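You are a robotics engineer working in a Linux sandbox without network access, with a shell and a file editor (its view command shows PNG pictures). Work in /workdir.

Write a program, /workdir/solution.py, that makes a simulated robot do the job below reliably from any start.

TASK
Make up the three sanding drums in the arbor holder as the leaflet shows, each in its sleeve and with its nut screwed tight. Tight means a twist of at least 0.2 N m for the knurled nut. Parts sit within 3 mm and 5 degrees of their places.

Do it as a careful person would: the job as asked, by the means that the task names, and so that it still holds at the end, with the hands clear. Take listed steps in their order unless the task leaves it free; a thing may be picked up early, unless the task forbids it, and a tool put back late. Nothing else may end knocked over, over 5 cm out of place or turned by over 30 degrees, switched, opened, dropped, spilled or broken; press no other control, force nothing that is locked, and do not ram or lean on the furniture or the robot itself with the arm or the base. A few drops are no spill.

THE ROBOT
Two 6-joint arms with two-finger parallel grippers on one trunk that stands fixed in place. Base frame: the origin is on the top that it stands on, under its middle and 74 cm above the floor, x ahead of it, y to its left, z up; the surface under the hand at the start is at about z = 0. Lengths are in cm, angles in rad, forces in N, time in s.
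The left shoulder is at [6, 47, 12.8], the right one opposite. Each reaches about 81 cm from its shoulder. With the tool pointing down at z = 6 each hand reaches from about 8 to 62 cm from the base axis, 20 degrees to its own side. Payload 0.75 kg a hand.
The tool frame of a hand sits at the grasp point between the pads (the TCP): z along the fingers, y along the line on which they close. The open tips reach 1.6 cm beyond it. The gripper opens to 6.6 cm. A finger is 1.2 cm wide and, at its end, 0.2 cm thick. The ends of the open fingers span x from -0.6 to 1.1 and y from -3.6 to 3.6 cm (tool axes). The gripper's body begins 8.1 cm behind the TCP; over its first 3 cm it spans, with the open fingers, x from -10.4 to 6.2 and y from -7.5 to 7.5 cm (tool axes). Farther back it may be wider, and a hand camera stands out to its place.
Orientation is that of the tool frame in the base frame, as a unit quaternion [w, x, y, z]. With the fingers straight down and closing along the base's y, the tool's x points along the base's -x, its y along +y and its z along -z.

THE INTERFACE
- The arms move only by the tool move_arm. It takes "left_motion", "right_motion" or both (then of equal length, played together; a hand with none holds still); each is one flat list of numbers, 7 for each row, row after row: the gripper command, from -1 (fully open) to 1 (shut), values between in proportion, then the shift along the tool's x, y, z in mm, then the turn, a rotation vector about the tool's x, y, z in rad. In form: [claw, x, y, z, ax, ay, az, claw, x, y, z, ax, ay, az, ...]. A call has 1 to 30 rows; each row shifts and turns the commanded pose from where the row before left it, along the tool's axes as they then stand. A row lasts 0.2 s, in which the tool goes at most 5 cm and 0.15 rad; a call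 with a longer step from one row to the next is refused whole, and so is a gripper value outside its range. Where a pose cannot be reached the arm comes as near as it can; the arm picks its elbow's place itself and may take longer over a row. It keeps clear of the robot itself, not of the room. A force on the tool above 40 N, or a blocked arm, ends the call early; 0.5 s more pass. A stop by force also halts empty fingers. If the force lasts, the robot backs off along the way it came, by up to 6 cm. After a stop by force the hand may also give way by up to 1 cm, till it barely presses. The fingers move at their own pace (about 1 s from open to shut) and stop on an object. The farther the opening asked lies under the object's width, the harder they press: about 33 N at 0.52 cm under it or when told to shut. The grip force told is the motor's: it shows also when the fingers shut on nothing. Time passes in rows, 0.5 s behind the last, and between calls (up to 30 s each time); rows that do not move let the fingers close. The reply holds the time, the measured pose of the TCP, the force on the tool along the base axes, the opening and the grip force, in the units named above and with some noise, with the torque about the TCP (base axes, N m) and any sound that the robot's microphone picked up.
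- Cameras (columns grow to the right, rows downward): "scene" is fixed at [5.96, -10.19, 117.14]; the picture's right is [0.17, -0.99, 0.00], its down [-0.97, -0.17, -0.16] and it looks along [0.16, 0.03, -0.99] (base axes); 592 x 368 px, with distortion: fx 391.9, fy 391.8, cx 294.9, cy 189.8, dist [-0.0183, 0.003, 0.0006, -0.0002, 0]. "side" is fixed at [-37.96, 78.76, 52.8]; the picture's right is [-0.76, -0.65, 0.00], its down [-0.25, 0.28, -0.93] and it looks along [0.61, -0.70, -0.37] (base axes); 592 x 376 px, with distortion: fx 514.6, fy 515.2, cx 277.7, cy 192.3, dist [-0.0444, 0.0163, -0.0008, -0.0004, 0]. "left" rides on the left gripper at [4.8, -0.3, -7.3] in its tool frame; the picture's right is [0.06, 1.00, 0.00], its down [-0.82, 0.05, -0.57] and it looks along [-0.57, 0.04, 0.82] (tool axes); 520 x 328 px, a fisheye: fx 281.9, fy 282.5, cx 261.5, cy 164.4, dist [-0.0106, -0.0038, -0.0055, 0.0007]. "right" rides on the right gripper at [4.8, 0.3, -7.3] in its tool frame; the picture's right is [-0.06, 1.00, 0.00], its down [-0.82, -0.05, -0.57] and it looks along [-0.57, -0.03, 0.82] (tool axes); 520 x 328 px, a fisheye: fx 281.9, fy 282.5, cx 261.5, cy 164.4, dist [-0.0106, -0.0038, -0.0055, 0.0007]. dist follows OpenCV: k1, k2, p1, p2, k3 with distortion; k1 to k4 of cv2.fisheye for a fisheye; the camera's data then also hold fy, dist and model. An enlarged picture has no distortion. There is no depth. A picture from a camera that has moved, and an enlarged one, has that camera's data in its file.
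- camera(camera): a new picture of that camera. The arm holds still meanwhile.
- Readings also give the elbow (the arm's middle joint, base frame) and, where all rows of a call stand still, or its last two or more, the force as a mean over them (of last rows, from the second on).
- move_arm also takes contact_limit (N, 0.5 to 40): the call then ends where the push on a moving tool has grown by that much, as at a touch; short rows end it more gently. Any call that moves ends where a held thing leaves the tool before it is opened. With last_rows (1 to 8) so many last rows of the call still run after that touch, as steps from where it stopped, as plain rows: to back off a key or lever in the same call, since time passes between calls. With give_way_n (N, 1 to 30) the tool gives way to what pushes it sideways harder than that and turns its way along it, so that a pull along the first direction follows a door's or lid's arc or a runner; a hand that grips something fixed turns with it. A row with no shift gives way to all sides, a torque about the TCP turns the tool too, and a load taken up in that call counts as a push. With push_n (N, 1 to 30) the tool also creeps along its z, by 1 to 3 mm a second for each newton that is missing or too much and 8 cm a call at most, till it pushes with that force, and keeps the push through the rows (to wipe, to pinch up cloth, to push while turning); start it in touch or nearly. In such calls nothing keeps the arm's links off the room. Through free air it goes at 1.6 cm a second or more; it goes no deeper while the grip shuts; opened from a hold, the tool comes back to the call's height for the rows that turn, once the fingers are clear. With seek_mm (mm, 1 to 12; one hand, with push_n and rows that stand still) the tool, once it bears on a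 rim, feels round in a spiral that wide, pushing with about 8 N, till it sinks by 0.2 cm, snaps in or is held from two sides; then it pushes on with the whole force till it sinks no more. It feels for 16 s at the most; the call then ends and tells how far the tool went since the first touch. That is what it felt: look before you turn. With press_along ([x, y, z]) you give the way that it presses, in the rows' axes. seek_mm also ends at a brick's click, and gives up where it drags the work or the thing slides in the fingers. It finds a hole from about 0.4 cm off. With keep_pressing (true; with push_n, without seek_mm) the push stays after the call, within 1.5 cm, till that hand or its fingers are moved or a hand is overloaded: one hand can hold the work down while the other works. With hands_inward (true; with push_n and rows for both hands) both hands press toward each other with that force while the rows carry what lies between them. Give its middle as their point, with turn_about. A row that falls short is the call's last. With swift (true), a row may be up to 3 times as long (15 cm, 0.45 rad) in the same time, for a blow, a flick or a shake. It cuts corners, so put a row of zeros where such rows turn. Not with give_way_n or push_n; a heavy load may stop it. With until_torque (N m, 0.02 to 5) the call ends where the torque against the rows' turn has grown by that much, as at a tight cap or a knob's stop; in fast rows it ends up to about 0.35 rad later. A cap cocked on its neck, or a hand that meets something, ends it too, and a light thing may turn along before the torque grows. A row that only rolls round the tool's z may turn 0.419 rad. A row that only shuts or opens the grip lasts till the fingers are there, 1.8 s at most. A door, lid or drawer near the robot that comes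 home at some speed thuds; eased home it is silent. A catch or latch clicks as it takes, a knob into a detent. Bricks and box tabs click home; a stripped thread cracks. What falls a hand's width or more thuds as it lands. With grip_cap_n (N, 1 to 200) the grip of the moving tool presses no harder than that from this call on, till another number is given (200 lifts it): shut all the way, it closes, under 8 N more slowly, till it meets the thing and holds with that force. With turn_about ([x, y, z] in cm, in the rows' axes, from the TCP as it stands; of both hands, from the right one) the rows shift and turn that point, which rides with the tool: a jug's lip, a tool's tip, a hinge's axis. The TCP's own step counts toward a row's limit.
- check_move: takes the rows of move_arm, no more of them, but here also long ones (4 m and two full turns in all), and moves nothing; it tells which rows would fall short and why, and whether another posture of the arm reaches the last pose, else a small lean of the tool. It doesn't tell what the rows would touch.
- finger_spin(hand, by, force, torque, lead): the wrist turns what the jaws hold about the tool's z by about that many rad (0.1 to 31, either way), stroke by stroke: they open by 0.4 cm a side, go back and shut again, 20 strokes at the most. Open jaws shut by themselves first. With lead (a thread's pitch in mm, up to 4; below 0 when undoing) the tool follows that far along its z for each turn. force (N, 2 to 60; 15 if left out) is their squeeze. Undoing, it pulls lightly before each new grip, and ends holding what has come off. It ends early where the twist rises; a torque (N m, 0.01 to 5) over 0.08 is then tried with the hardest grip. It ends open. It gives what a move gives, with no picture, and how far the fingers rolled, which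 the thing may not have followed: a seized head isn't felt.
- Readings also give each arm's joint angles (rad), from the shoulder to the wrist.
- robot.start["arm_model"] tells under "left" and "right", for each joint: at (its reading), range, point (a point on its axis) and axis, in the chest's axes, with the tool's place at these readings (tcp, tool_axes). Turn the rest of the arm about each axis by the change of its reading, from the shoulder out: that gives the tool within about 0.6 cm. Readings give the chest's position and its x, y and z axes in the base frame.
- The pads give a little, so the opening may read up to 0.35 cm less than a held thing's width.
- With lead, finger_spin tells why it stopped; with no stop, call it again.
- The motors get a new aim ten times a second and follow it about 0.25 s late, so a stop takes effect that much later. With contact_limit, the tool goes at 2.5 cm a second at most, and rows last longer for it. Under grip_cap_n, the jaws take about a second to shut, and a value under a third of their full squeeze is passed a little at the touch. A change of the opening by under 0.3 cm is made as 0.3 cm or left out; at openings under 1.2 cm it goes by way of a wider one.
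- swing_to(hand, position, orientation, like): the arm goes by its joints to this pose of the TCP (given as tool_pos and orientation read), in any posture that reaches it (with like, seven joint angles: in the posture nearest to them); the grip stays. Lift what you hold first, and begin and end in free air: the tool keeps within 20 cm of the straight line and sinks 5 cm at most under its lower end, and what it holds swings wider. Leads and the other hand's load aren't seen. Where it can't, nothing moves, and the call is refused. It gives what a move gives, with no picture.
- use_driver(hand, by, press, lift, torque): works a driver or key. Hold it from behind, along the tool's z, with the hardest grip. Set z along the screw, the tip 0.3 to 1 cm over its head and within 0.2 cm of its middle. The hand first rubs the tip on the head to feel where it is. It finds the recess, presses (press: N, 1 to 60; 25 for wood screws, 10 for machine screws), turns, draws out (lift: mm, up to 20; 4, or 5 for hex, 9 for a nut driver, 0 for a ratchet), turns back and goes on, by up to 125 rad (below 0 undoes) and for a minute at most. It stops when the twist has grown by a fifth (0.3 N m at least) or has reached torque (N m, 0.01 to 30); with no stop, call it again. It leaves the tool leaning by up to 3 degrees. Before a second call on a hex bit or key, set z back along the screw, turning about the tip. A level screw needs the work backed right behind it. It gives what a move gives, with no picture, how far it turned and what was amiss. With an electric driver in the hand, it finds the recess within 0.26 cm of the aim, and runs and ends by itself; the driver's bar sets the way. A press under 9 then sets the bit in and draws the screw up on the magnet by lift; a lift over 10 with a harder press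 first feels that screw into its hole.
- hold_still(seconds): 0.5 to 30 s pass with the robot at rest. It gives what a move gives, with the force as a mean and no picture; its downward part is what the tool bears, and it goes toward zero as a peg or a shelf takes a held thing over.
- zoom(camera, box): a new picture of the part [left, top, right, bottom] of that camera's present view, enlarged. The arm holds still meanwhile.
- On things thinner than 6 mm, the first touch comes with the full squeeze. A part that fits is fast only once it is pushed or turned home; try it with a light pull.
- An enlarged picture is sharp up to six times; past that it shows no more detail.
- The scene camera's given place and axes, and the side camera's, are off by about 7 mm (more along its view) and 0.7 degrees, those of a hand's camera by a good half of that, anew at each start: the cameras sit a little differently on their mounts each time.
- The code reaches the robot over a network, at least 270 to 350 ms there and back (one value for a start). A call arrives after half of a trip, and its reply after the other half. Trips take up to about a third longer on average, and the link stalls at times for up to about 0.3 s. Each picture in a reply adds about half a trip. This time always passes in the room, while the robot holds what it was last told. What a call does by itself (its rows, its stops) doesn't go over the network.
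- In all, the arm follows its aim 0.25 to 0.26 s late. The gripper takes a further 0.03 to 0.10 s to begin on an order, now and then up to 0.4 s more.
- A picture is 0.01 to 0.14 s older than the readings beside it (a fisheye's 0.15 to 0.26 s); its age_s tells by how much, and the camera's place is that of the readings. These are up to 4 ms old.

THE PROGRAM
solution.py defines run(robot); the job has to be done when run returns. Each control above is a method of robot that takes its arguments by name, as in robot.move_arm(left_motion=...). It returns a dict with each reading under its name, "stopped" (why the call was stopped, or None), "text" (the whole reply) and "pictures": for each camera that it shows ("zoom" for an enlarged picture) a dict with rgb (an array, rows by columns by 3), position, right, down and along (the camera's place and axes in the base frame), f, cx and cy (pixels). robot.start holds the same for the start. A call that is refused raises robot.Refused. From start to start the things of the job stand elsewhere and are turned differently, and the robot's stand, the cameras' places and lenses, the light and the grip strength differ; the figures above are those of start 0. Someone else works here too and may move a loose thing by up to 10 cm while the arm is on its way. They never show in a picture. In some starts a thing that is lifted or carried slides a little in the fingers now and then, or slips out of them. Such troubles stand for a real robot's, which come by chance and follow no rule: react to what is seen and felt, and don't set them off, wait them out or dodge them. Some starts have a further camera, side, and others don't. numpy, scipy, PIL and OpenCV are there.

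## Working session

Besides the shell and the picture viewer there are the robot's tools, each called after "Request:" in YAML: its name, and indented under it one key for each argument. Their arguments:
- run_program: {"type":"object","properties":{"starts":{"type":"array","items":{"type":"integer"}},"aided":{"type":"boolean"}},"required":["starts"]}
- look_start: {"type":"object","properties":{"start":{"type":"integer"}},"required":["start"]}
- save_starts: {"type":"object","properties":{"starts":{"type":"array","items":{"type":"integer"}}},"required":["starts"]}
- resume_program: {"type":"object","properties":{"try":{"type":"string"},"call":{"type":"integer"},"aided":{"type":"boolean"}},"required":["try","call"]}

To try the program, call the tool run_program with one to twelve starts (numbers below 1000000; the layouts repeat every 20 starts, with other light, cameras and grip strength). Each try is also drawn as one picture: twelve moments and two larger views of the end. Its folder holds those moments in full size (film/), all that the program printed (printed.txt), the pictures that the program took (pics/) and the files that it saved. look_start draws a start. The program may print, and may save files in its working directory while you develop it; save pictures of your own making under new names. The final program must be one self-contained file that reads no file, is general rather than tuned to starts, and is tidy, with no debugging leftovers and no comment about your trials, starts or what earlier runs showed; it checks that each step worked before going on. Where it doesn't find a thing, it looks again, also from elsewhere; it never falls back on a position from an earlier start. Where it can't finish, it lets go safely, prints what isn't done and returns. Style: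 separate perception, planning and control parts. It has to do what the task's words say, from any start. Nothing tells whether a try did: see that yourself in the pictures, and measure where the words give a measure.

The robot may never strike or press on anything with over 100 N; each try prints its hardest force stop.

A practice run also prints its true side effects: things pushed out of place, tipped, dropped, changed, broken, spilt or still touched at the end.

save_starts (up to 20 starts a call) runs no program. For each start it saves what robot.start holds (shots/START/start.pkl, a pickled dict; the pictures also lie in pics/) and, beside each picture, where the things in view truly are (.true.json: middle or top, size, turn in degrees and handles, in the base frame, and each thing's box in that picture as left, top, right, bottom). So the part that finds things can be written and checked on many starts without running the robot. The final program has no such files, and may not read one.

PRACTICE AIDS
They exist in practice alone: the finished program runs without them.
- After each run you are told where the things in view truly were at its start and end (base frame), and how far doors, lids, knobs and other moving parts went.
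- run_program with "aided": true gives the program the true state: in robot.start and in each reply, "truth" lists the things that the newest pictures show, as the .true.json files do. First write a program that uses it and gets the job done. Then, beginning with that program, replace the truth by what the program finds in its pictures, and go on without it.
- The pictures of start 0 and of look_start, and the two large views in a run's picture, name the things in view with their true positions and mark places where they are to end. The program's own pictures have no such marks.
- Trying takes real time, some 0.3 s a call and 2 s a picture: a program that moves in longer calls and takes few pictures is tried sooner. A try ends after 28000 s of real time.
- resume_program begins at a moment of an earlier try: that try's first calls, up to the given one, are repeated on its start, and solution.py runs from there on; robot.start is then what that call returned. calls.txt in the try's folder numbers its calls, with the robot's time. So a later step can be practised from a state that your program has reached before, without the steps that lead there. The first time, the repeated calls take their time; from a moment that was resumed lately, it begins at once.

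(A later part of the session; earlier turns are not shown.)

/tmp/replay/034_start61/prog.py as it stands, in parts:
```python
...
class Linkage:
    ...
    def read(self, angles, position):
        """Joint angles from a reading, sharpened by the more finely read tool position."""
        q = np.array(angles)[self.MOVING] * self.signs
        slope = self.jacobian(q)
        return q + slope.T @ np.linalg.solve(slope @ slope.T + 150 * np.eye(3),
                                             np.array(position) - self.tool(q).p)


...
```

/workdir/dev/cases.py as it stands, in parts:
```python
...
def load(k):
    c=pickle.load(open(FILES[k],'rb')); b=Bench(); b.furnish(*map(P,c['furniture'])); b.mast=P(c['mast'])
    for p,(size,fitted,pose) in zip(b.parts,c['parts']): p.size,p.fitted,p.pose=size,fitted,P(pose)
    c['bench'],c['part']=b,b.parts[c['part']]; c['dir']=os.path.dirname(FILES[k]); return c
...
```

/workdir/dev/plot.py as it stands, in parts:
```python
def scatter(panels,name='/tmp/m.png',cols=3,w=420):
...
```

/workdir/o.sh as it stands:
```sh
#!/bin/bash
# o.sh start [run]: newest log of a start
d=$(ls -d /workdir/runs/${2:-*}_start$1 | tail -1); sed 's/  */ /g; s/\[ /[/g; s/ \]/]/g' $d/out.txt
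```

```bash
cd /workdir && cp -r src src_038 && for s in 53 61 63 64 65 66 67 68 69 70 71 72; do echo "--- $s"; ./o.sh $s 038 | grep -E "SCREWED|TROUBLE|MISSED" -A0 | grep -v "^--" | cut -c1-170 | head -24; done
```

```text
--- 53
[638 1025s] SCREWED [0.23 0.27 0.27 0.27 0.31] [-0.11 -0.11 -0.11]
[934 1495s] SCREWED [0.25 0.26 0.27 0.27 0.29] [0.03 0.02 0.03]
[1201 1900s] SCREWED [0.12 0.19 0.26 0.28 0.31] [-0.01 -0.01 0.02]
--- 61
[240 407s] TROUBLE the small drum is not where it was
[877 1304s] SCREWED [0.14 0.14 0.14 0.15 0.17 0.17 0.17 0.18 0.18 0.18 0.2 0.22] [-0.04 0.02 0.01]
[877 1304s] TROUBLE the medium nut does not screw home
[1276 1849s] SCREWED [0.14 0.15 0.17 0.17 0.18 0.19 0.21 0.21 0.22 0.22 0.25 0.27] [-0.07 -0.11 -0.07]
[1655 2372s] SCREWED [0.14 0.15 0.16 0.16 0.18 0.18 0.18 0.18 0.18 0.19 0.19 0.21] [0.02 0.04 0.01]
[1655 2372s] TROUBLE the small nut does not screw home
[1943 2758s] SCREWED [0.16 0.17 0.17 0.17 0.17 0.17 0.18 0.19 0.19 0.2 0.2 0.21] [0.04 0.01 0.02]
[1943 2758s] TROUBLE the medium nut does not screw home
[2203 3113s] SCREWED [0.15 0.15 0.17 0.18 0.18 0.19 0.19 0.19 0.2 0.2 0.21 0.24] [0.05 0.02 0.01]
[2203 3113s] TROUBLE the small nut does not screw home
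[2452 3460s] SCREWED [0.13 0.16 0.18 0.19 0.19 0.2 0.21 0.21 0.22 0.22 0.23 0.23] [0.03 0.03 0.03]
[2691 3788s] SCREWED [0.07 0.18 0.19 0.2 0.21 0.21 0.21 0.21 0.23 0.26 0.26] [0.02 0.01 0.08]
--- 63
[345 579s] TROUBLE the medium sleeve is not where it was
[418 713s] TROUBLE the right arm was stopped
[650 1058s] SCREWED [0.27 0.32 0.37] [-0.03 -0.04 -0.04]
[881 1397s] SCREWED [0.25 0.27 0.28 0.31] [-0.05 -0.02 -0.04]
[1119 1741s] SCREWED [0.05 0.22 0.24 0.33 0.34] [0.04 0.03 0.03]
--- 64
[395 622s] TROUBLE the nut is not where it was
[867 1286s] SCREWED [0.15 0.16 0.16 0.17 0.17 0.18 0.19 0.19 0.19 0.19 0.2 0.21] [0.06 0.07 0.06]
[867 1286s] TROUBLE the medium nut does not screw home
[1200 1772s] SCREWED [0.18 0.19 0.19 0.19 0.2 0.2 0.21 0.25 0.26] [-0.04 -0.05 -0.01]
[1529 2236s] SCREWED [0.2 0.21 0.21 0.22 0.23 0.25 0.25 0.25] [0.06 0.07 0.05]
[1736 2522s] SCREWED [0. 0.18 0.19 0.2 0.21 0.21 0.22 0.23 0.24 0.25] [0.04 0.08 0.07]
--- 65
[231 408s] TROUBLE the large drum is not where it was
[605 991s] SCREWED [0.26 0.29 0.33] [0.08 0.07 0.08]
[845 1340s] SCREWED [0.24 0.26 0.27 0.29 0.3] [0.03 0.01 0.06]
[1068 1655s] SCREWED [0.24 0.3 0.31] [-0.06 -0.12 -0.04]
--- 66
[598 990s] SCREWED [0.23 0.26 0.27 0.29 0.3] [0.04 0.02 0.04]
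[950 1528s] SCREWED [0.15 0.15 0.17 0.19 0.19 0.21 0.22 0.24 0.28 0.32] [0.08 0.08 0.07]
[1322 2071s] SCREWED [0.14 0.17 0.19 0.19 0.21 0.21 0.22 0.24 0.24 0.24 0.24] [-0.02 -0.06 -0.05]
--- 67
[178 317s] MISSED 6.498
[674 1034s] SCREWED [0.18 0.2 0.21 0.22 0.22 0.23 0.25 0.25] [0.09 0.07 0.07]
[1123 1668s] SCREWED [0.15 0.16 0.16 0.18 0.19 0.2 0.2 0.21 0.22 0.23 0.23 0.23] [-0.06 -0.02 -0.02]
[1454 2136s] SCREWED [0.18 0.19 0.2 0.21 0.23 0.23 0.25 0.28] [-0.17 -0.15 -0.11]
--- 68
[736 1100s] SCREWED [0.13 0.16 0.17 0.18 0.19 0.19 0.19 0.2 0.2 0.21 0.23 0.32] [0.04 0.05 0.01]
[1274 1840s] SCREWED [0.14 0.16 0.17 0.18] [-0.08 -0.03 -0.03]
[1274 1840s] TROUBLE the large nut does not screw home
[1625 2331s] SCREWED [0.15 0.2 0.2 0.2 0.2 0.21 0.22 0.23 0.24 0.28] [0.02 0.04 0.03]
[2124 3003s] SCREWED [0.14 0.14 0.15 0.16 0.18 0.2 0.21] [-0.03 -0.05 -0.03]
[2124 3003s] TROUBLE the large nut does not screw home
[2527 3551s] SCREWED [0.15 0.16 0.17 0.17 0.18 0.18 0.18 0.19 0.19 0.19 0.19 0.2] [-0.06 -0.03 -0.03]
[2527 3551s] TROUBLE the large nut does not screw home
[2768 3887s] SCREWED [0.1 0.14 0.16 0.17 0.17 0.18 0.18 0.19 0.19 0.21 0.21 0.21] [-0.01 -0.05 -0.06]
--- 69
[591 915s] SCREWED [0. 0.28 0.33] [-0.07 -0.03 -0.03]
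[790 1212s] SCREWED [0.24 0.29 0.3] [0.01 0. -0.07]
[1022 1551s] SCREWED [0.28 0.29 0.38] [0.04 -0.05 0.02]
--- 70
[166 295s] TROUBLE the medium drum is not where it was
[608 954s] SCREWED [0.25 0.29 0.29] [0.04 0.03 0.02]
[806 1232s] SCREWED [0.27 0.28 0.3] [0.01 -0. 0.]
[1009 1526s] SCREWED [0.28 0.28 0.3] [0.03 0.03 0.02]
--- 71
[736 1106s] SCREWED [0.17 0.17 0.17 0.18 0.18 0.18 0.2 0.22 0.22 0.25 0.26] [-0.03 -0.07 -0.08]
[1064 1568s] SCREWED [0.19 0.19 0.2 0.23 0.23 0.23 0.24 0.25 0.26] [-0.01 -0.04 -0.01]
[1073 1592s] TROUBLE the nut is not where it was
[1434 2163s] SCREWED [0.18 0.22 0.23 0.26 0.28 0.31] [-0.06 -0.06 -0.06]
--- 72
[756 1192s] SCREWED [0.17 0.2 0.2 0.21 0.21 0.22 0.23 0.23 0.24 0.24 0.26] [0.1 0.1 0.08]
[1121 1739s] SCREWED [0.17 0.18 0.18 0.19 0.21 0.22 0.24 0.25 0.27] [-0.07 -0.05 -0.08]
[1415 2152s] SCREWED [0.22 0.24 0.26 0.26 0.27 0.31] [-0.07 -0.05 -0.07]
```

```bash
cd /workdir && ls -t dev | head -20; cat dev/harness.py | head -110
```

```text
t45.py
x17.py
x16.py
t32.py
t44.py
t43.py
t42.py
plot.py
t41.py
x15.py
t40.py
p8.py
p7.py
p6.py
lint.py
x14.py
t38.py
t39.py
t37.py
t36.py
# ---- dev harness ----
import pickle as _pickle, traceback as _tb, time as _time
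from PIL import Image as _Image
np.set_printoptions(precision=2,suppress=True,linewidth=190)
class _Dev: out=None; log=[]; robot=None; clock=0; truth={}; n=0; views=[]
def _fmt(a):
    if isinstance(a,(float,np.floating)): return '%.3f'%a
    if isinstance(a,Pose): return '<%s tilt %.1f yaw %.0f>'%(a.p,math.degrees(min(a.tilt,math.pi-a.tilt)),math.degrees(a.yaw))
    return str(a)
def trace(*a):
    print('[%d %.0fs]'%(len(_Dev.log),_Dev.clock),*map(_fmt,a),file=_Dev.out,flush=True)
def draw(name,pic,items):
    if globals().get('RESUME') and len(_Dev.log)<RESUME[1]: return
    im=np.clip(pic.colours,0,255).astype(np.uint8)
    for shape,pose in items:
        o=visible_outline(pic,shape,pose)
        if not len(o.cue): continue
        e,n,f=match_edges(pic,pose,o,2); px=pic.project(pose.outer(o.points)); f&=np.linalg.norm(e-px,axis=1)<1.0
        for p,k in zip(px,f):
            x,y=np.round(p).astype(int); im[y:y+2,x:x+2]=(0,255,0) if k else (255,0,0)
    _Dev.n+=1; tp=lambda P:(P.p.copy(),P.R.copy())
    call,cam=_Dev.lastpic
    _Dev.views.append(dict(name=name,call=call,cam=cam,pose=tp(pic.pose),tool=tp(pic.tool) if hasattr(pic,'tool') else None,items=[(s.__dict__.get('height'),s.__dict__.get('radius'),tp(p)) for s,p in items],gaps=dict(_Dev.gaps)))
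    _Image.fromarray(im).save('v%03d_%03d_%s.jpg'%(len(_Dev.log),_Dev.n,name.replace(' ','_')),quality=90)
class _Logged:
    def __init__(s,robot):
        _Logged.last=s; s._r=robot; s.start=robot.start; s.Refused=robot.Refused; s._old=[]
        if globals().get('RESUME'):
            import glob
            d,n=RESUME; d='/workdir/runs/'+d; s.start,log=_pickle.load(open(d+'/log.pkl','rb')); s._old=log[:n]
            fs=sorted((f for f in glob.glob(d+'/pics/*.png') if not f.split('/')[-1].startswith('000_')),key=lambda f:int(f.split('/')[-1].split('_')[0]))
            fresh=[p for e in log for p in e[3].get('pictures',{}).values() if 'file' not in p]
            for p,f in zip(fresh,fs[len(fs)-len(fresh):]): p['file']=f
    def _answer(s,name,kw):
        k=len(_Dev.log)
        if k>=len(s._old): return getattr(s._r,name)(**kw)
        assert s._old[k][0]==name,('replay differs at',k,name,s._old[k][0])
        r=dict(s._old[k][3])
        if 'refused' in r: raise s.Refused(r['refused'])
        r['pictures']={c:dict(p,rgb=np.array(_Image.open(p['file']).convert('RGB'))) for c,p in r.get('pictures',{}).items()}
        return r
    def __getattr__(s,name):
        def call(**kw):
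            try: r=s._answer(name,kw)
            except s.Refused as e:
                trace('REFUSED',name,e); _Dev.log.append((name,None,kw,{'refused':str(e)})); raise
            slim=dict(r); slim['pictures']={k:{a:b for a,b in p.items() if a!='rgb'} for k,p in r.get('pictures',{}).items()}
            _Dev.log.append((name,None,kw,slim)); _Dev.clock=r.get('clock',_Dev.clock)
            if r.get('pictures'): _Dev.lastpic=(len(_Dev.log),list(r['pictures'])[0]); _Dev.lastcam=kw.get('camera')
            if 'left_finger_gap' in r: _Dev.gaps={h:r[h+'_finger_gap'] for h in SIDES}
            if r.get('truth'): _Dev.truth=r['truth']
            if r.get('stopped'): trace('STOPPED',name,r['stopped'][:200])
            return r
        return call
_run=run
def run(robot):
    _Dev.out=open('out.txt','w'); _Dev.log=[]; t=_time.time()
    logged=_Logged(robot)
    try: _run(logged)
    except Exception: trace(_tb.format_exc()); print(_tb.format_exc()[-120:])
    finally:
        trace('END real',_time.time()-t,'cpu',_time.process_time()); _pickle.dump((logged.start,_Dev.log),open('log.pkl','wb')); _pickle.dump(_Dev.views,open('views.pkl','wb'))
```

```bash
cd /workdir && for f in $(ls -t dev/t*.py | head -4); do echo "== $f"; cat $f; done; echo; cat dev/x17.py
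```

```text
== dev/t45.py
import sys,pickle,glob,re,numpy as np
np.set_printoptions(precision=2,suppress=True,linewidth=200)
from scipy.spatial.transform import Rotation
rows=[]
for d in sorted(glob.glob('/workdir/runs/030_*')+glob.glob('/workdir/runs/034_*')):
    start,log=pickle.load(open(d+'/log.pkl','rb')); cur=[]
    def rel(r,p):
        y={t['name'].split()[-1]:t['yaw'] for t in r.get('truth',[]) if np.linalg.norm(np.array(t['centre'][:2])-p[:2])<4.5}
        return (y['nut']-y['arbor']) if 'arbor' in y and 'nut' in y else np.nan
    for l in open(d+'/out.txt'):
        if '= tighten' in l: side=l.split()[-1]; name=l.split()[-3]; cur=[]
        elif ' roll ' in l and 'twist' in l:
            w=l.split(); c=int(w[0][1:]); r=log[c-1][3]; p=np.array(r[side+'_tool_pos'])
            xyz=[float(v) for v in l[l.rindex('[')+1:l.rindex(']')].split()]
            R=Rotation.from_quat(np.roll(r[side+'_orientation'],-1)).as_matrix(); F=np.array(r[side+'_contact_force'])@R
            cur.append((float(w[5]),rel(r,p),r[side+'_grip_force'],*xyz,*F,r[side+'_finger_gap'],log[c-1][2][side+'_motion'][6]))
        elif 'SCREWED' in l:
            c=int(l.split()[0][1:]); end=[rel(e[3],p) for e in log[c-1:]]; end=[e for e in end if e==e]
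            A=np.array(cur); G=np.median(A[:,2]); left=(A[:,1]-end[-1]+180)%360-180
            print(d[-7:],name[:3],'%dN'%G,'%.0f'%np.nanmin(left[-25:]),end='; ')
            for k in range(len(A)-1,0,-1):
                if abs(left[k])>8: break
                rows.append((A[k,0]/G*20,np.nanmin(left[max(0,k-12):k][np.abs(left[max(0,k-12):k])<30],initial=30)-left[k],left[k],G,*A[k,3:]))
np.save('/tmp/rows.npy',np.array(rows))
== dev/t32.py
exec(open('/workdir/dev/cases.py').read())
cv2.setNumThreads(1)
ks=eval(sys.argv[1]); res={}
for k in ks:
    if k>=len(FILES): break
    c=load(k); t=c['truth']
    if not t or len(c['views'])<2: continue
    vs=views(c); part=c['part']; t0=time.process_time()
    s,pose=locate_loose(vs,part.shape,c['target']+offset(c),c['bench'].levels(c['target']+offset(c)))
    m=pose.outer(part.shape.middle); tilt=math.degrees(pose.tilt); tt=t['tilt']
    if part.kind=='sleeve': tilt,tt=min(tilt,180-tilt),min(tt,180-tt)
    bad=abs(tilt-tt)>6 or abs(m[2]-t['centre'][2])>0.5 or np.linalg.norm((m-t['centre']-offset(c))[:2])>1
    print(k,part.kind,'%.2f'%s,'tilt %.0f/%d'%(tilt,tt),'d',m-t['centre']-offset(c),'%.0fs'%(time.process_time()-t0),'BAD'*bool(bad),flush=True)
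    pickle.dump((s,pose.p,pose.R),open('/tmp/loose_%d.pkl'%k,'wb'))
== dev/t44.py
src=open('/workdir/dev/t38.py').read(); exec(src[:src.index('for k in eval')].replace('if len(sys.argv)>2','if 0'))
for k in range(200):
    r=setup(k)
    if r and r[2].kind==sys.argv[1]: break
c,b,part,planners=r
for p in b.parts:
    if p is not part and not p.fitted and p.kind!='arbor': p.pose=Pose((200,0,0))
print(k,part,b.lacking(part.kind),planners['right'].base)
size=part.size or b.lacking(part.kind)[0]
for bearing in (0.0,0.7,1.4):
    for rad in (10,12,14,15,16,17,18,20,22):
        part.pose=Pose(planners['right'].base*(1,1,0)+rot_z(bearing)@(rad,0,0)); t=time.process_time()
        e=fitting_errand(planners,b,part,size)
        if e:
            y=planners[e.side].pickups(part,e.grip,part.pose)[0][1]; q=planners[e.side].joints(e.grip.tool(part.pose,y))
        print(bearing,rad,e and '%s pitch %.2f to %s cost %.1f q %s'%(e.side,e.grip.pitch,e.berth.size or e.berth.pose.p,e.cost,q),'%.0fs'%(time.process_time()-t),flush=True)
== dev/t43.py
exec(open('/workdir/dev/cases.py').read()); exec(open('/workdir/dev/plot.py').read())
import collections
start,_=pickle.load(open('runs/035_start53/log.pkl','rb'))
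L={s:Linkage(start,s) for s in SIDES}; X=pickle.load(open('/tmp/X.pkl','rb'))
near,far=[],[]
for side,q,claw,bad in X:
    T=L[side].tool(q); gap=6.6
    local=np.concatenate([finger_points(gap,k,FINE_FINGER) for k in (-1,1)]+[GRIPPER_BODY]); W=T.outer(local)
    sh=L[side].shoulder*(1,1,0)
    if np.linalg.norm((T.p-sh)[:2])<23: near.append((W-sh,bad,q))
    else: far.append((W,bad,q,side,T))
margins=np.interp(-local[:,2],(0,8),(0.3,1.2))
B=np.array([n[1] for n in near]); W=np.array([n[0] for n in near])
for H in (9,12,14,16,18,20,22,24):
  for R in (6,8,10):
    d=(Turned([(0,R),(H,R)]).distance(W)).min(1); t=np.sort(d[B])
    print('H',H,'R',R,'red d: min %.1f med %.1f top'%(t[0],np.median(t)),t[-4:],'green lost',(d[~B]<t[-2]).sum())
# spheres
for zc in (6,8,10,12,14):
    d=np.linalg.norm(W-UP*zc,axis=-1).min(1); t=np.sort(d[B]); print('sph',zc,t[0],np.median(t),t[-4:],(d[~B]<t[-2]).sum())
B=np.array([n[1] for n in far]); W=np.array([n[0] for n in far])
d=np.hypot(W[...,0],W[...,1]).min(1); t=np.sort(d[B]); print('mast',t[0],np.median(t),t[-14:],(d[~B]<t[-2]).sum())
A={'mast d z':[(dd,n[4].p[2],n[1]) for dd,n in zip(d,far) if dd<15]}
def seg(n):
    l=L[n[3]]; w=n[4].outer((0,0,-l.hand)); e=l.elbow(n[2]); p=np.linspace(e,w,30); return np.hypot(p[:,0],p[:,1]).min()
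A['mast d fore']=[(dd,seg(n),n[1]) for dd,n in zip(d,far) if dd<15]
scatter(A)
B=np.array([n[1] for n in near]); W=np.array([n[0] for n in near])
for zc in (0,2,4,5,6,7):
    d=(np.linalg.norm(W-UP*zc,axis=-1)-0.45*margins).min(1); t=np.sort(d[B]); print('sph',zc,t[0],np.median(t),t[-4:],(d[~B]<t[-2]).sum())

RESUME=('034_start62',696)
_take=Screwing.take_hold
def rel(h,k=-1):
    p=np.array(_Dev.log[-1][3][h.side+'_tool_pos']); T=_Dev.log[k][3].get('truth') or _Dev.truth
    y={t['name'].split()[-1]:t['yaw'] for t in T if np.linalg.norm(np.array(t['centre'][:2])-p[:2])<4.5}
    rel.arbor=y.get('arbor',0)
    return (y['nut']-y['arbor'])%360 if 'nut' in y and 'arbor' in y else np.nan
def again(s):
    n=len(_Dev.log); s.let_go(); _take(s); return np.nanmean([rel(s.hand,k) for k in range(n-2,len(_Dev.log))])
def undo(s,goal):
    h=s.hand
    for k in range(12):
        h.set_fingers(4.4); h.relax(); h.roll(0.5-h.aim[5]); _take(s)
        for j in range(8):
            if 8<(rel(h)-goal)%360<180 or s.sliding(): break
            h.roll(-0.799 if (rel(h)-goal+180)%360-180<2 else -0.2)
        ok=8<(rel(h)-goal)%360<180
        again(s)
        if ok: return
def take_hold(s):
    _take(s)
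    if len(_Dev.log)<RESUME[1]: return
    h=s.hand; goal=25
    def go(push,rows,down=0.15,bearing=0.0,**o):
        def f():
            h.lean(h.pose.R@rot_z(bearing)@(0,push,0)-down*UP); h.aim=h.aim+np.eye(6)[5]*sum(rows)
            h.send([[1,0,0,0,0,0,a] for a in rows],**o)
        return f
    def two():
        h.lean(h.pose.R@(0,0.6,0)-0.15*UP); h.roll(0.799); h.roll(0.799)
    tests=[('swift',go(0.6,[1.2],swift=True)),('two',two),('lean1.6',go(0.6,[0.418]*4)),('nolean2.5',go(0,[0.418]*6)),('lean.3 1.2',go(0.3,[0.418]*3)),
           ('lean1 1.2',go(1.0,[0.418]*3,bearing=0.15)),('down',go(0.3,[0.418]*3,down=0.8)),('0.8',go(0.6,[0.418]*2))]
    for name,f in tests:
        undo(s,goal)
        while 8<(rel(h)-goal)%360<180: s.turn(0.12)
        out=['%.1f'%again(s)]
        try:
            for k in range(6):
                f(); t=s.turn(0.0); x=h.pose.inner(s.nut.pose.p)[0]; F=np.linalg.norm(h.force); rel(h); a=rel.arbor
                out.append('%.1f (x %.1f F %.0f t %.2f a %d)'%(again(s),x,F,t,a))
        except h.robot.Refused as e: h.aim=command_for(h.q); h.adrift=True; out.append(str(e)); again(s)
        trace('EXP',name,*out)
    raise SystemError
Screwing.take_hold=take_hold
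```

```bash
cd /workdir && cat > dev/t46.py <<'EOF'
import sys,pickle,glob,re,numpy as np
np.set_printoptions(precision=2,suppress=True,linewidth=200)
for d in sys.argv[1:]:
    d='/workdir/runs/'+d
    start,log=pickle.load(open(d+'/log.pkl','rb')); cur=[]
    def rel(r,p):
        y={t['name'].split()[-1]:t['yaw'] for t in r.get('truth',[]) if np.linalg.norm(np.array(t['centre'][:2])-p[:2])<4.5}
        return ((y['nut']-y['arbor'])%360,y['arbor']) if 'arbor' in y and 'nut' in y else (np.nan,np.nan)
    strokes=[]
    for l in open(d+'/out.txt'):
        if '= tighten' in l: side=l.split()[-1]; name=l.split()[-3]; strokes=[]
        elif '   nut ' in l and 'idle' in l: strokes.append([])
        elif ' roll ' in l and 'twist' in l:
            w=l.split(); c=int(w[0][1:]); r=log[c-1][3]; p=np.array(r[side+'_tool_pos'])
            strokes[-1].append((float(w[5]),*rel(r,p),r[side+'_grip_force']))
        elif 'SCREWED' in l:
            print(d[-11:],name,side,'%.0fN'%np.median([s[3] for S in strokes for s in S]))
            out=[]
            for S in [S for S in strokes if S][-16:]:
                A=np.array(S); out.append('%.0f>%.0f:%.2f'%(A[0,1],A[-1,1],A[:,0].max()))
            print('   ',*out)
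EOF
python3 dev/t46.py 038_start61 038_start68 038_start64 038_start69 2>&1 | head -60
```

```text
038_start61 medium right 21N
    333>57:0.07 39>197:0.16 197>197:0.15 197>197:0.14 196>196:0.14 196>196:0.17 196>196:0.18 196>195:0.18 195>195:0.14 195>194:0.20 194>194:0.17 194>194:0.17 194>193:0.14 194>193:0.20 193>193:0.17 193>193:0.23
038_start61 large right 21N
    178>346:0.05 299>44:0.04 27>104:0.07 88>240:0.16 240>239:0.22 240>237:0.27 237>237:0.21 237>237:0.17 236>236:0.18 236>236:0.22 236>236:0.15 236>235:0.14 235>235:0.19 235>235:0.21 235>235:0.17 234>234:0.25
038_start61 small left 21N
    105>275:0.02 167>336:0.05 316>38:0.06 22>178:0.19 178>177:0.15 178>176:0.16 175>176:0.18 175>174:0.18 174>174:0.14 174>173:0.19 174>173:0.21 172>173:0.17 173>172:0.16 172>172:0.18 172>172:0.18 171>172:0.19
038_start61 medium right 21N
    192>192:0.14 193>192:0.20 192>192:0.19 192>191:0.20 192>191:0.18 192>191:0.17 192>191:0.17 191>190:0.20 191>191:0.17 191>191:0.17 190>190:0.17 190>190:0.16 190>189:0.18
038_start61 small left 21N
    171>171:0.15 171>171:0.19 170>170:0.18 171>170:0.19 171>170:0.17 171>170:0.20 170>170:0.15 170>169:0.20 169>169:0.18 169>169:0.19 170>169:0.24 169>169:0.21 169>168:0.15
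038_start61 medium right 21N
    190>190:0.23 189>189:0.22 189>189:0.19 189>189:0.20 189>189:0.21 190>189:0.20 189>189:0.21 189>188:0.16 189>188:0.22 189>189:0.18 188>188:0.23 188>188:0.23 188>188:0.13
038_start61 small left 21N
    169>168:0.20 168>168:0.21 168>168:0.23 168>168:0.07 168>168:0.20 168>168:0.20 167>168:0.18 168>167:0.26 168>167:0.21 167>167:0.21 167>167:0.19 167>167:0.26
038_start68 medium left 23N
    37>207:0.06 96>268:0.04 242>329:0.06 311>91:0.22 90>90:0.20 90>89:0.32 89>88:0.17 89>88:0.21 88>88:0.23 88>88:0.19 87>87:0.19 87>87:0.16 87>87:0.18 86>86:0.13 86>87:0.20 86>87:0.19
038_start68 large right 23N
    134>134:0.11 134>134:0.23 133>134:0.14 133>133:0.11 133>133:0.25 133>133:0.13 133>133:0.18 133>132:0.13 133>133:0.30 134>133:0.30 133>133:0.17 133>134:0.14 133>133:0.22 133>133:0.22 134>133:0.18 134>134:0.09
038_start68 small left 23N
    240>51:0.06 304>119:0.06 12>182:0.02 74>248:0.03 230>308:0.05 292>68:0.12 68>65:0.22 64>64:0.21 64>62:0.23 62>62:0.28 62>62:0.15 62>62:0.20 61>62:0.20 62>62:0.20 61>60:0.24 61>61:0.20
038_start68 large right 23N
    136>135:0.18 135>135:0.06 135>135:0.19 135>135:0.13 135>135:0.11 135>134:0.20 135>135:0.20 138>136:0.21 136>136:0.15 136>136:0.04 136>134:0.21 134>134:0.20 134>134:0.13 134>134:0.21 134>133:0.14 134>133:0.16
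038_start68 large right 23N
    129>128:0.19 129>130:0.12 129>127:0.19 127>127:0.14 127>127:0.26 127>127:0.18 127>126:0.17 127>126:0.15 127>127:0.16 127>127:0.19 127>127:0.18 127>127:0.19 126>127:0.17 127>127:0.18 126>127:0.19 127>126:0.20
038_start68 large right 23N
    127>127:0.21 126>127:0.18 126>127:0.17 126>126:0.16 127>126:0.19 127>126:0.21 126>127:0.10 126>126:0.18 126>127:0.17 126>126:0.14 126>126:0.21 127>126:0.21 126>126:0.19
038_start64 medium left 23N
    156>322:0.05 229>30:0.06 12>172:0.14 172>169:0.21 169>169:0.19 169>168:0.15 168>168:0.16 168>168:0.18 168>167:0.16 168>167:0.19 167>167:0.19 167>167:0.20 167>166:0.17 167>166:0.19 167>166:0.19 166>166:0.17
038_start64 large right 23N
    186>359:0.04 251>69:0.06 318>132:0.05 24>193:0.10 178>259:0.08 242>22:0.29 23>22:0.21 23>23:0.25 23>22:0.20 23>22:0.26 23>23:0.19 23>22:0.18 22>22:0.19 22>22:0.21 22>22:0.20 22>21:0.19
038_start64 small left 23N
    105>274:0.03 166>330:0.08 223>34:0.01 285>93:0.06 343>154:0.02 46>218:0.06 201>359:0.15 358>356:0.23 356>355:0.25 356>355:0.21 354>354:0.25 354>353:0.21 354>353:0.22 353>352:0.26 353>352:0.20
038_start64 medium left 23N
    166>165:0.20 166>165:0.24 165>165:0.18 165>164:0.22 164>164:0.19 164>164:0.23 164>164:0.21 164>163:0.25 164>164:0.20 163>163:0.21
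038_start69 large right 33N
    32>203:0.05 94>265:0.04 153>326:0.02 221>32:0.03 330>94:0.05 78>164:0.06 148>271:0.20 271>268:0.28 268>266:0.33
038_start69 medium left 33N
    163>332:0.02 228>39:0.04 291>103:0.07 353>166:0.06 55>226:0.06 211>291:0.06 277>65:0.27 65>61:0.30 61>61:0.29 61>61:0.24
038_start69 small left 33N
    294>105:0.03 359>172:0.05 66>235:0.07 127>299:0.03 189>9:0.05 352>67:0.06 51>189:0.23 188>182:0.38 182>182:0.28 181>181:0.29
```

```bash
cd /workdir && cat > dev/t47.py <<'EOF'
import sys,pickle,glob,re,numpy as np
exec(open('/workdir/dev/plot.py').read())
np.set_printoptions(precision=2,suppress=True,linewidth=200)
nuts=[]
for d in sorted(glob.glob('/workdir/runs/030_*')+glob.glob('/workdir/runs/034_*')+glob.glob('/workdir/runs/038_*')):
    start,log=pickle.load(open(d+'/log.pkl','rb')); per={}
    def rel(r,p):
        y={t['name'].split()[-1]:t['yaw'] for t in r.get('truth',[]) if np.linalg.norm(np.array(t['centre'][:2])-p[:2])<4.5}
        return ((y['nut']-y['arbor'])%360) if 'arbor' in y and 'nut' in y else np.nan
    for l in open(d+'/out.txt'):
        if '= tighten' in l: side=l.split()[-1]; name=l.split()[-3]; cur=per.setdefault(name,[]); k=0
        elif '   nut ' in l and 'idle' in l: k+=1
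        elif ' roll ' in l and 'twist' in l:
            w=l.split(); c=int(w[0][1:]); r=log[c-1][3]; p=np.array(r[side+'_tool_pos'])
            cur.append((float(w[5]),rel(r,p),rel(log[c-2][3],p),r[side+'_grip_force'],k,sum(log[c-1][2][side+'_motion'][6::7])))
    for name,cur in per.items():
        if cur: nuts.append((d[-11:],name,np.array(cur)))
    del log
pickle.dump(nuts,open('/tmp/nuts.pkl','wb'))
print(len(nuts))
EOF
python3 dev/t47.py; cat dev/plot.py
```

```text
98
def scatter(panels,name='/tmp/m.png',cols=3,w=420):
    from PIL import Image
    S=np.full((w*((len(panels)+cols-1)//cols),w*cols,3),255,np.uint8)
    for k,(title,pts) in enumerate(panels.items()):
        a=np.array([p[:2] for p in pts],float); lo,hi=a.min(0),a.max(0); im=S[k//cols*w:k//cols*w+w,k%cols*w:k%cols*w+w].copy()
        f=lambda p:(int(35+(p[0]-lo[0])/(hi[0]-lo[0])*(w-45)),int(w-25-(p[1]-lo[1])/(hi[1]-lo[1])*(w-45)))
        for p in pts: cv2.circle(im,f(p),1+bool(p[2]),(220,0,0) if p[2] else (0,160,0),-1)
        for t in np.linspace(0,1,6):
            v=lo+t*(hi-lo); cv2.putText(im,'%.1f'%v[0],(f(v)[0]-20,w-8),0,0.35,(0,0,0)); cv2.putText(im,'%.1f'%v[1],(0,f(v)[1]),0,0.35,(0,0,0))
        cv2.putText(im,title,(60,12),0,0.45,(0,0,200)); S[k//cols*w:k//cols*w+w,k%cols*w:k%cols*w+w]=im
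    Image.fromarray(S).save(name)
```

```bash
cd /workdir && cat > dev/t48.py <<'EOF'
import pickle,numpy as np,cv2
exec(open('/workdir/dev/plot.py').read())
np.set_printoptions(precision=2,suppress=True,linewidth=200)
nuts=pickle.load(open('/tmp/nuts.pkl','rb')); P={}
for d,name,A in nuts:
    G=np.median(A[:,3]); ok=~np.isnan(A[:,1]); A=A[ok]
    fin=A[-1,1]+np.median((A[-4:,1]-A[-1,1]+180)%360-180)
    left=(A[:,1]-fin+180)%360-180; adv=(A[:,2]-A[:,1]+180)%360-180
    k=len(A)-1
    while k>0 and abs(left[k])<40: k-=1
    g='<24' if G<24 else '<27' if G<27 else '<30' if G<30 else '30+'
    for j in range(k+1,len(A)):
        if adv[j]>=3: P.setdefault(g,[]).append((left[j]+np.random.uniform(-.4,.4),A[j,0]*100,adv[j]<0.6*np.degrees(A[j,5])))
for g in P: P[g]+= [(-2,0,0),(40,40,0)]
scatter({g:P[g] for g in sorted(P)},cols=2,w=560)
EOF
python3 dev/t48.py
```

```text
Traceback (most recent call last):
  File "/workdir/dev/t48.py", line 7, in <module>
    fin=A[-1,1]+np.median((A[-4:,1]-A[-1,1]+180)%360-180)
        ~^^^^^^
IndexError: index -1 is out of bounds for axis 0 with size 0
```

View /tmp/m.png

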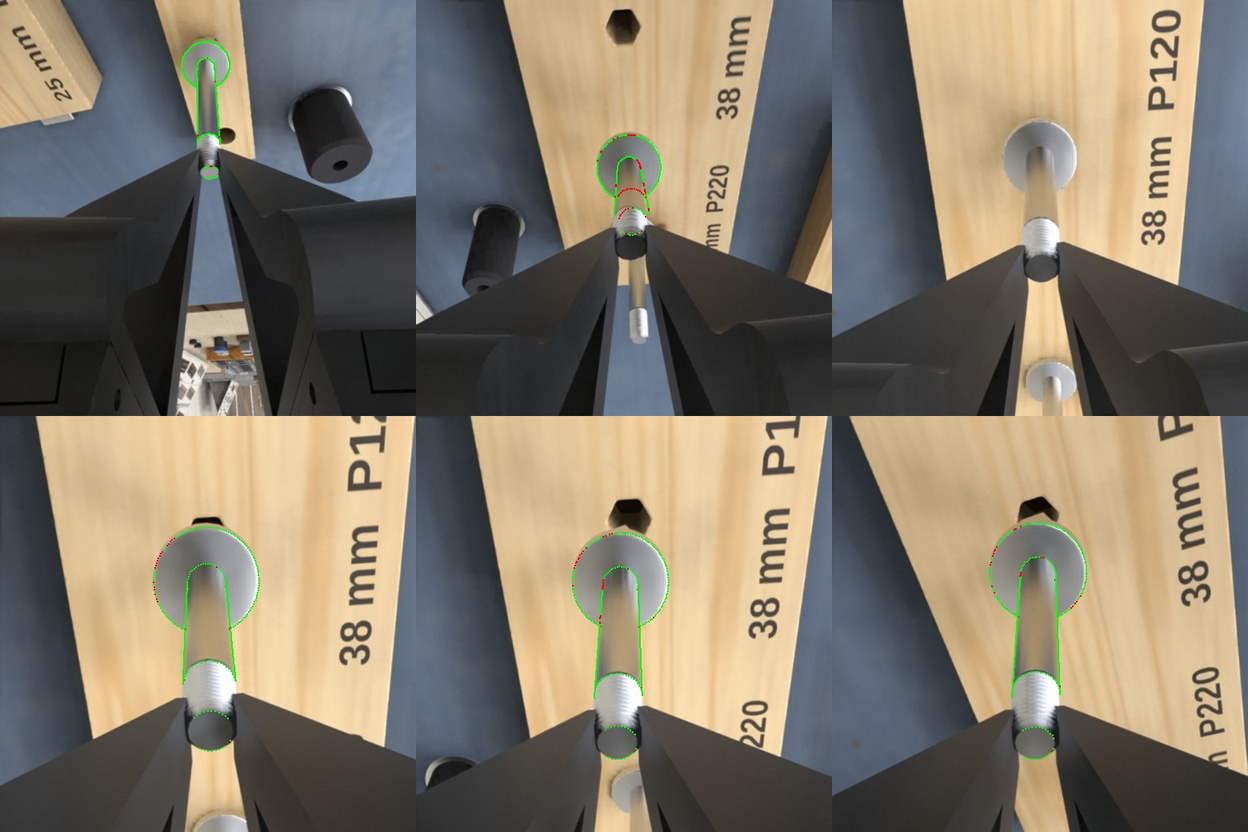

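```bash
cd /workdir && sed -i 's/A=A\[ok\]$/A=A[ok]\n    if len(A)<10: continue/' dev/t48.py && python3 dev/t48.py && echo ok
```

```text
ok
```

View /tmp/m.png

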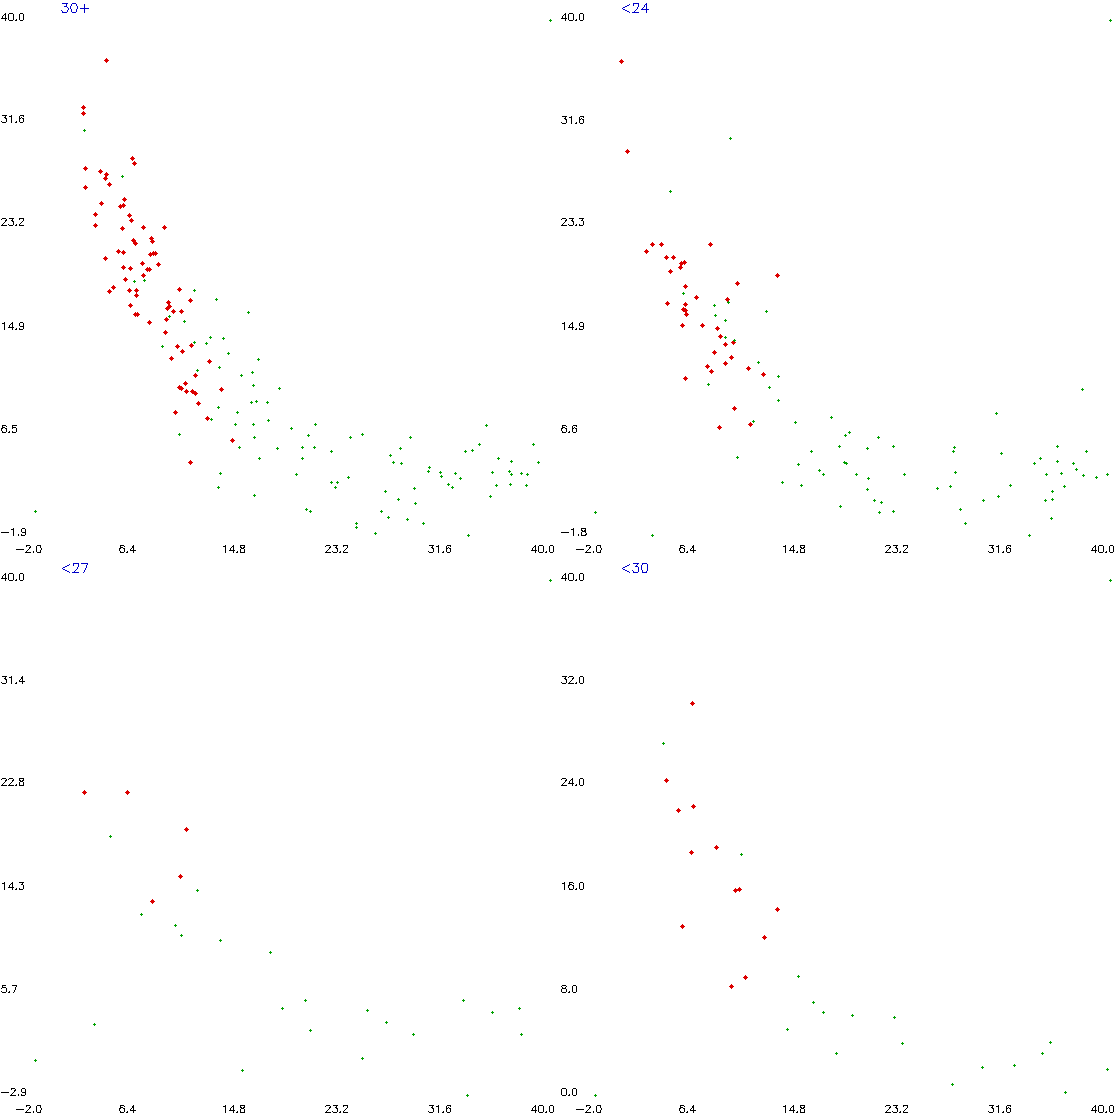

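```bash
cd /workdir && cat > dev/t49.py <<'EOF'
import pickle,numpy as np
nuts=pickle.load(open('/tmp/nuts.pkl','rb')); R=[]
for d,name,A in nuts:
    G=np.median(A[:,3]); A=A[~np.isnan(A[:,1])]
    if len(A)<10: continue
    fin=A[-1,1]+np.median((A[-4:,1]-A[-1,1]+180)%360-180)
    left=(A[:,1]-fin+180)%360-180; adv=(A[:,2]-A[:,1]+180)%360-180
    k=len(A)-1
    while k>0 and abs(left[k])<40: k-=1
    pts=[(left[j],A[j,0]) for j in range(k+1,len(A)) if adv[j]>=2 and A[j,0]>0.075 and left[j]>1.5]
    n=np.sum(np.diff(A[k:,4])!=0)
    if pts: R.append((np.mean([t+0.018*l for l,t in pts]),d,name,G,n,len(pts)))
R.sort()
for r in R[:16]: print('%.2f %s %s %.0fN wrenchings %d points %d'%r)
for lo,hi in((0,24),(24,30),(30,40)): 
    v=[r[0] for r in R if lo<=r[3]<hi]; print(lo,hi,len(v),'%.3f %.3f'%(np.mean(v),np.std(v)))
EOF
python3 dev/t49.py; ./o.sh 63 038 | grep -B14 -A6 "arm was stopped" | cut -c1-260 | head -40
```

```text
0.20 030_start41 small 23N wrenchings 8 points 1
0.24 038_start67 medium 22N wrenchings 16 points 3
0.24 034_start62 small 20N wrenchings 8 points 1
0.25 038_start71 large 26N wrenchings 9 points 2
0.25 030_start17 small 25N wrenchings 8 points 2
0.26 034_start55 small 22N wrenchings 8 points 1
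0.26 030_start41 medium 23N wrenchings 8 points 2
0.26 034_start58 medium 23N wrenchings 8 points 3
0.27 034_start52 large 23N wrenchings 8 points 2
0.27 034_start55 medium 22N wrenchings 8 points 2
0.27 030_start50 large 30N wrenchings 3 points 3
0.27 038_start71 small 26N wrenchings 6 points 2
0.27 038_start68 small 23N wrenchings 10 points 3
0.27 034_start55 large 22N wrenchings 8 points 2
0.27 030_start47 large 30N wrenchings 5 points 5
0.27 038_start64 large 23N wrenchings 10 points 1
0 24 32 0.300 0.053
24 30 17 0.307 0.038
30 40 47 0.329 0.028
[401 682s] lower [-0.21 -0.95 -49.44] F [0.2 1.7 1.6]
[402 683s] lower [-0.55 -1.27 -51.32] F [-1. 0.8 1.3]
[403 684s] lower [-0.16 -0.37 -51.74] F [-1.7 -1.4 7.5]
[404 684s] hold medium sleeve [-0.12 -0.01 0.09 -0.06 0.31 -0.] 265 290 0.914 gap 4.150
[404 684s] left -0.065
[408 690s] seated medium sleeve [-0.64 -0.48 -0.64 0.02 0.14 0.] 312 331
[408 690s] ===== nut large right 0.000 0.286
[408 690s] way 3 0.000
[411 703s] sight nut <[34.25 -23.04 0.04] tilt 0.1 yaw -0> moved [-0.11 0.04 0.05] 189 230
[412 705s] settle 1 [0.43 -0.72 2.11]
[413 705s] sight nut <[34.23 -23.06 0.07] tilt 0.1 yaw -0> moved [-0.01 -0.02 0.03] 191 229
[415 709s] settle 1 [-0.8 -0.19 0.16]
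[416 711s] gap 2.480 width 2.600
[417 713s] STOPPED move_arm stopped in row 5 (right hand): the held thing left the tool; the commanded pose is now the measured one
[418 713s] TROUBLE the right arm was stopped
[422 721s] way 1 0.000
[437 726s] blobs [(np.float64(25.0), np.float64(-12.0), 21.6875), (np.float64(27.0), np.float64(-4.0), 1.0), (np.float64(29.0), np.float64(-11.0), 2.0), (np.float64(33.0), np.float64(-23.0), 3.6875)]
[438 735s] way 3 0.000
[440 739s] berthed [0. 0. 0.21]
[442 742s] way 1 0.000
[444 744s] berthed [0. 0. 0.14]
```

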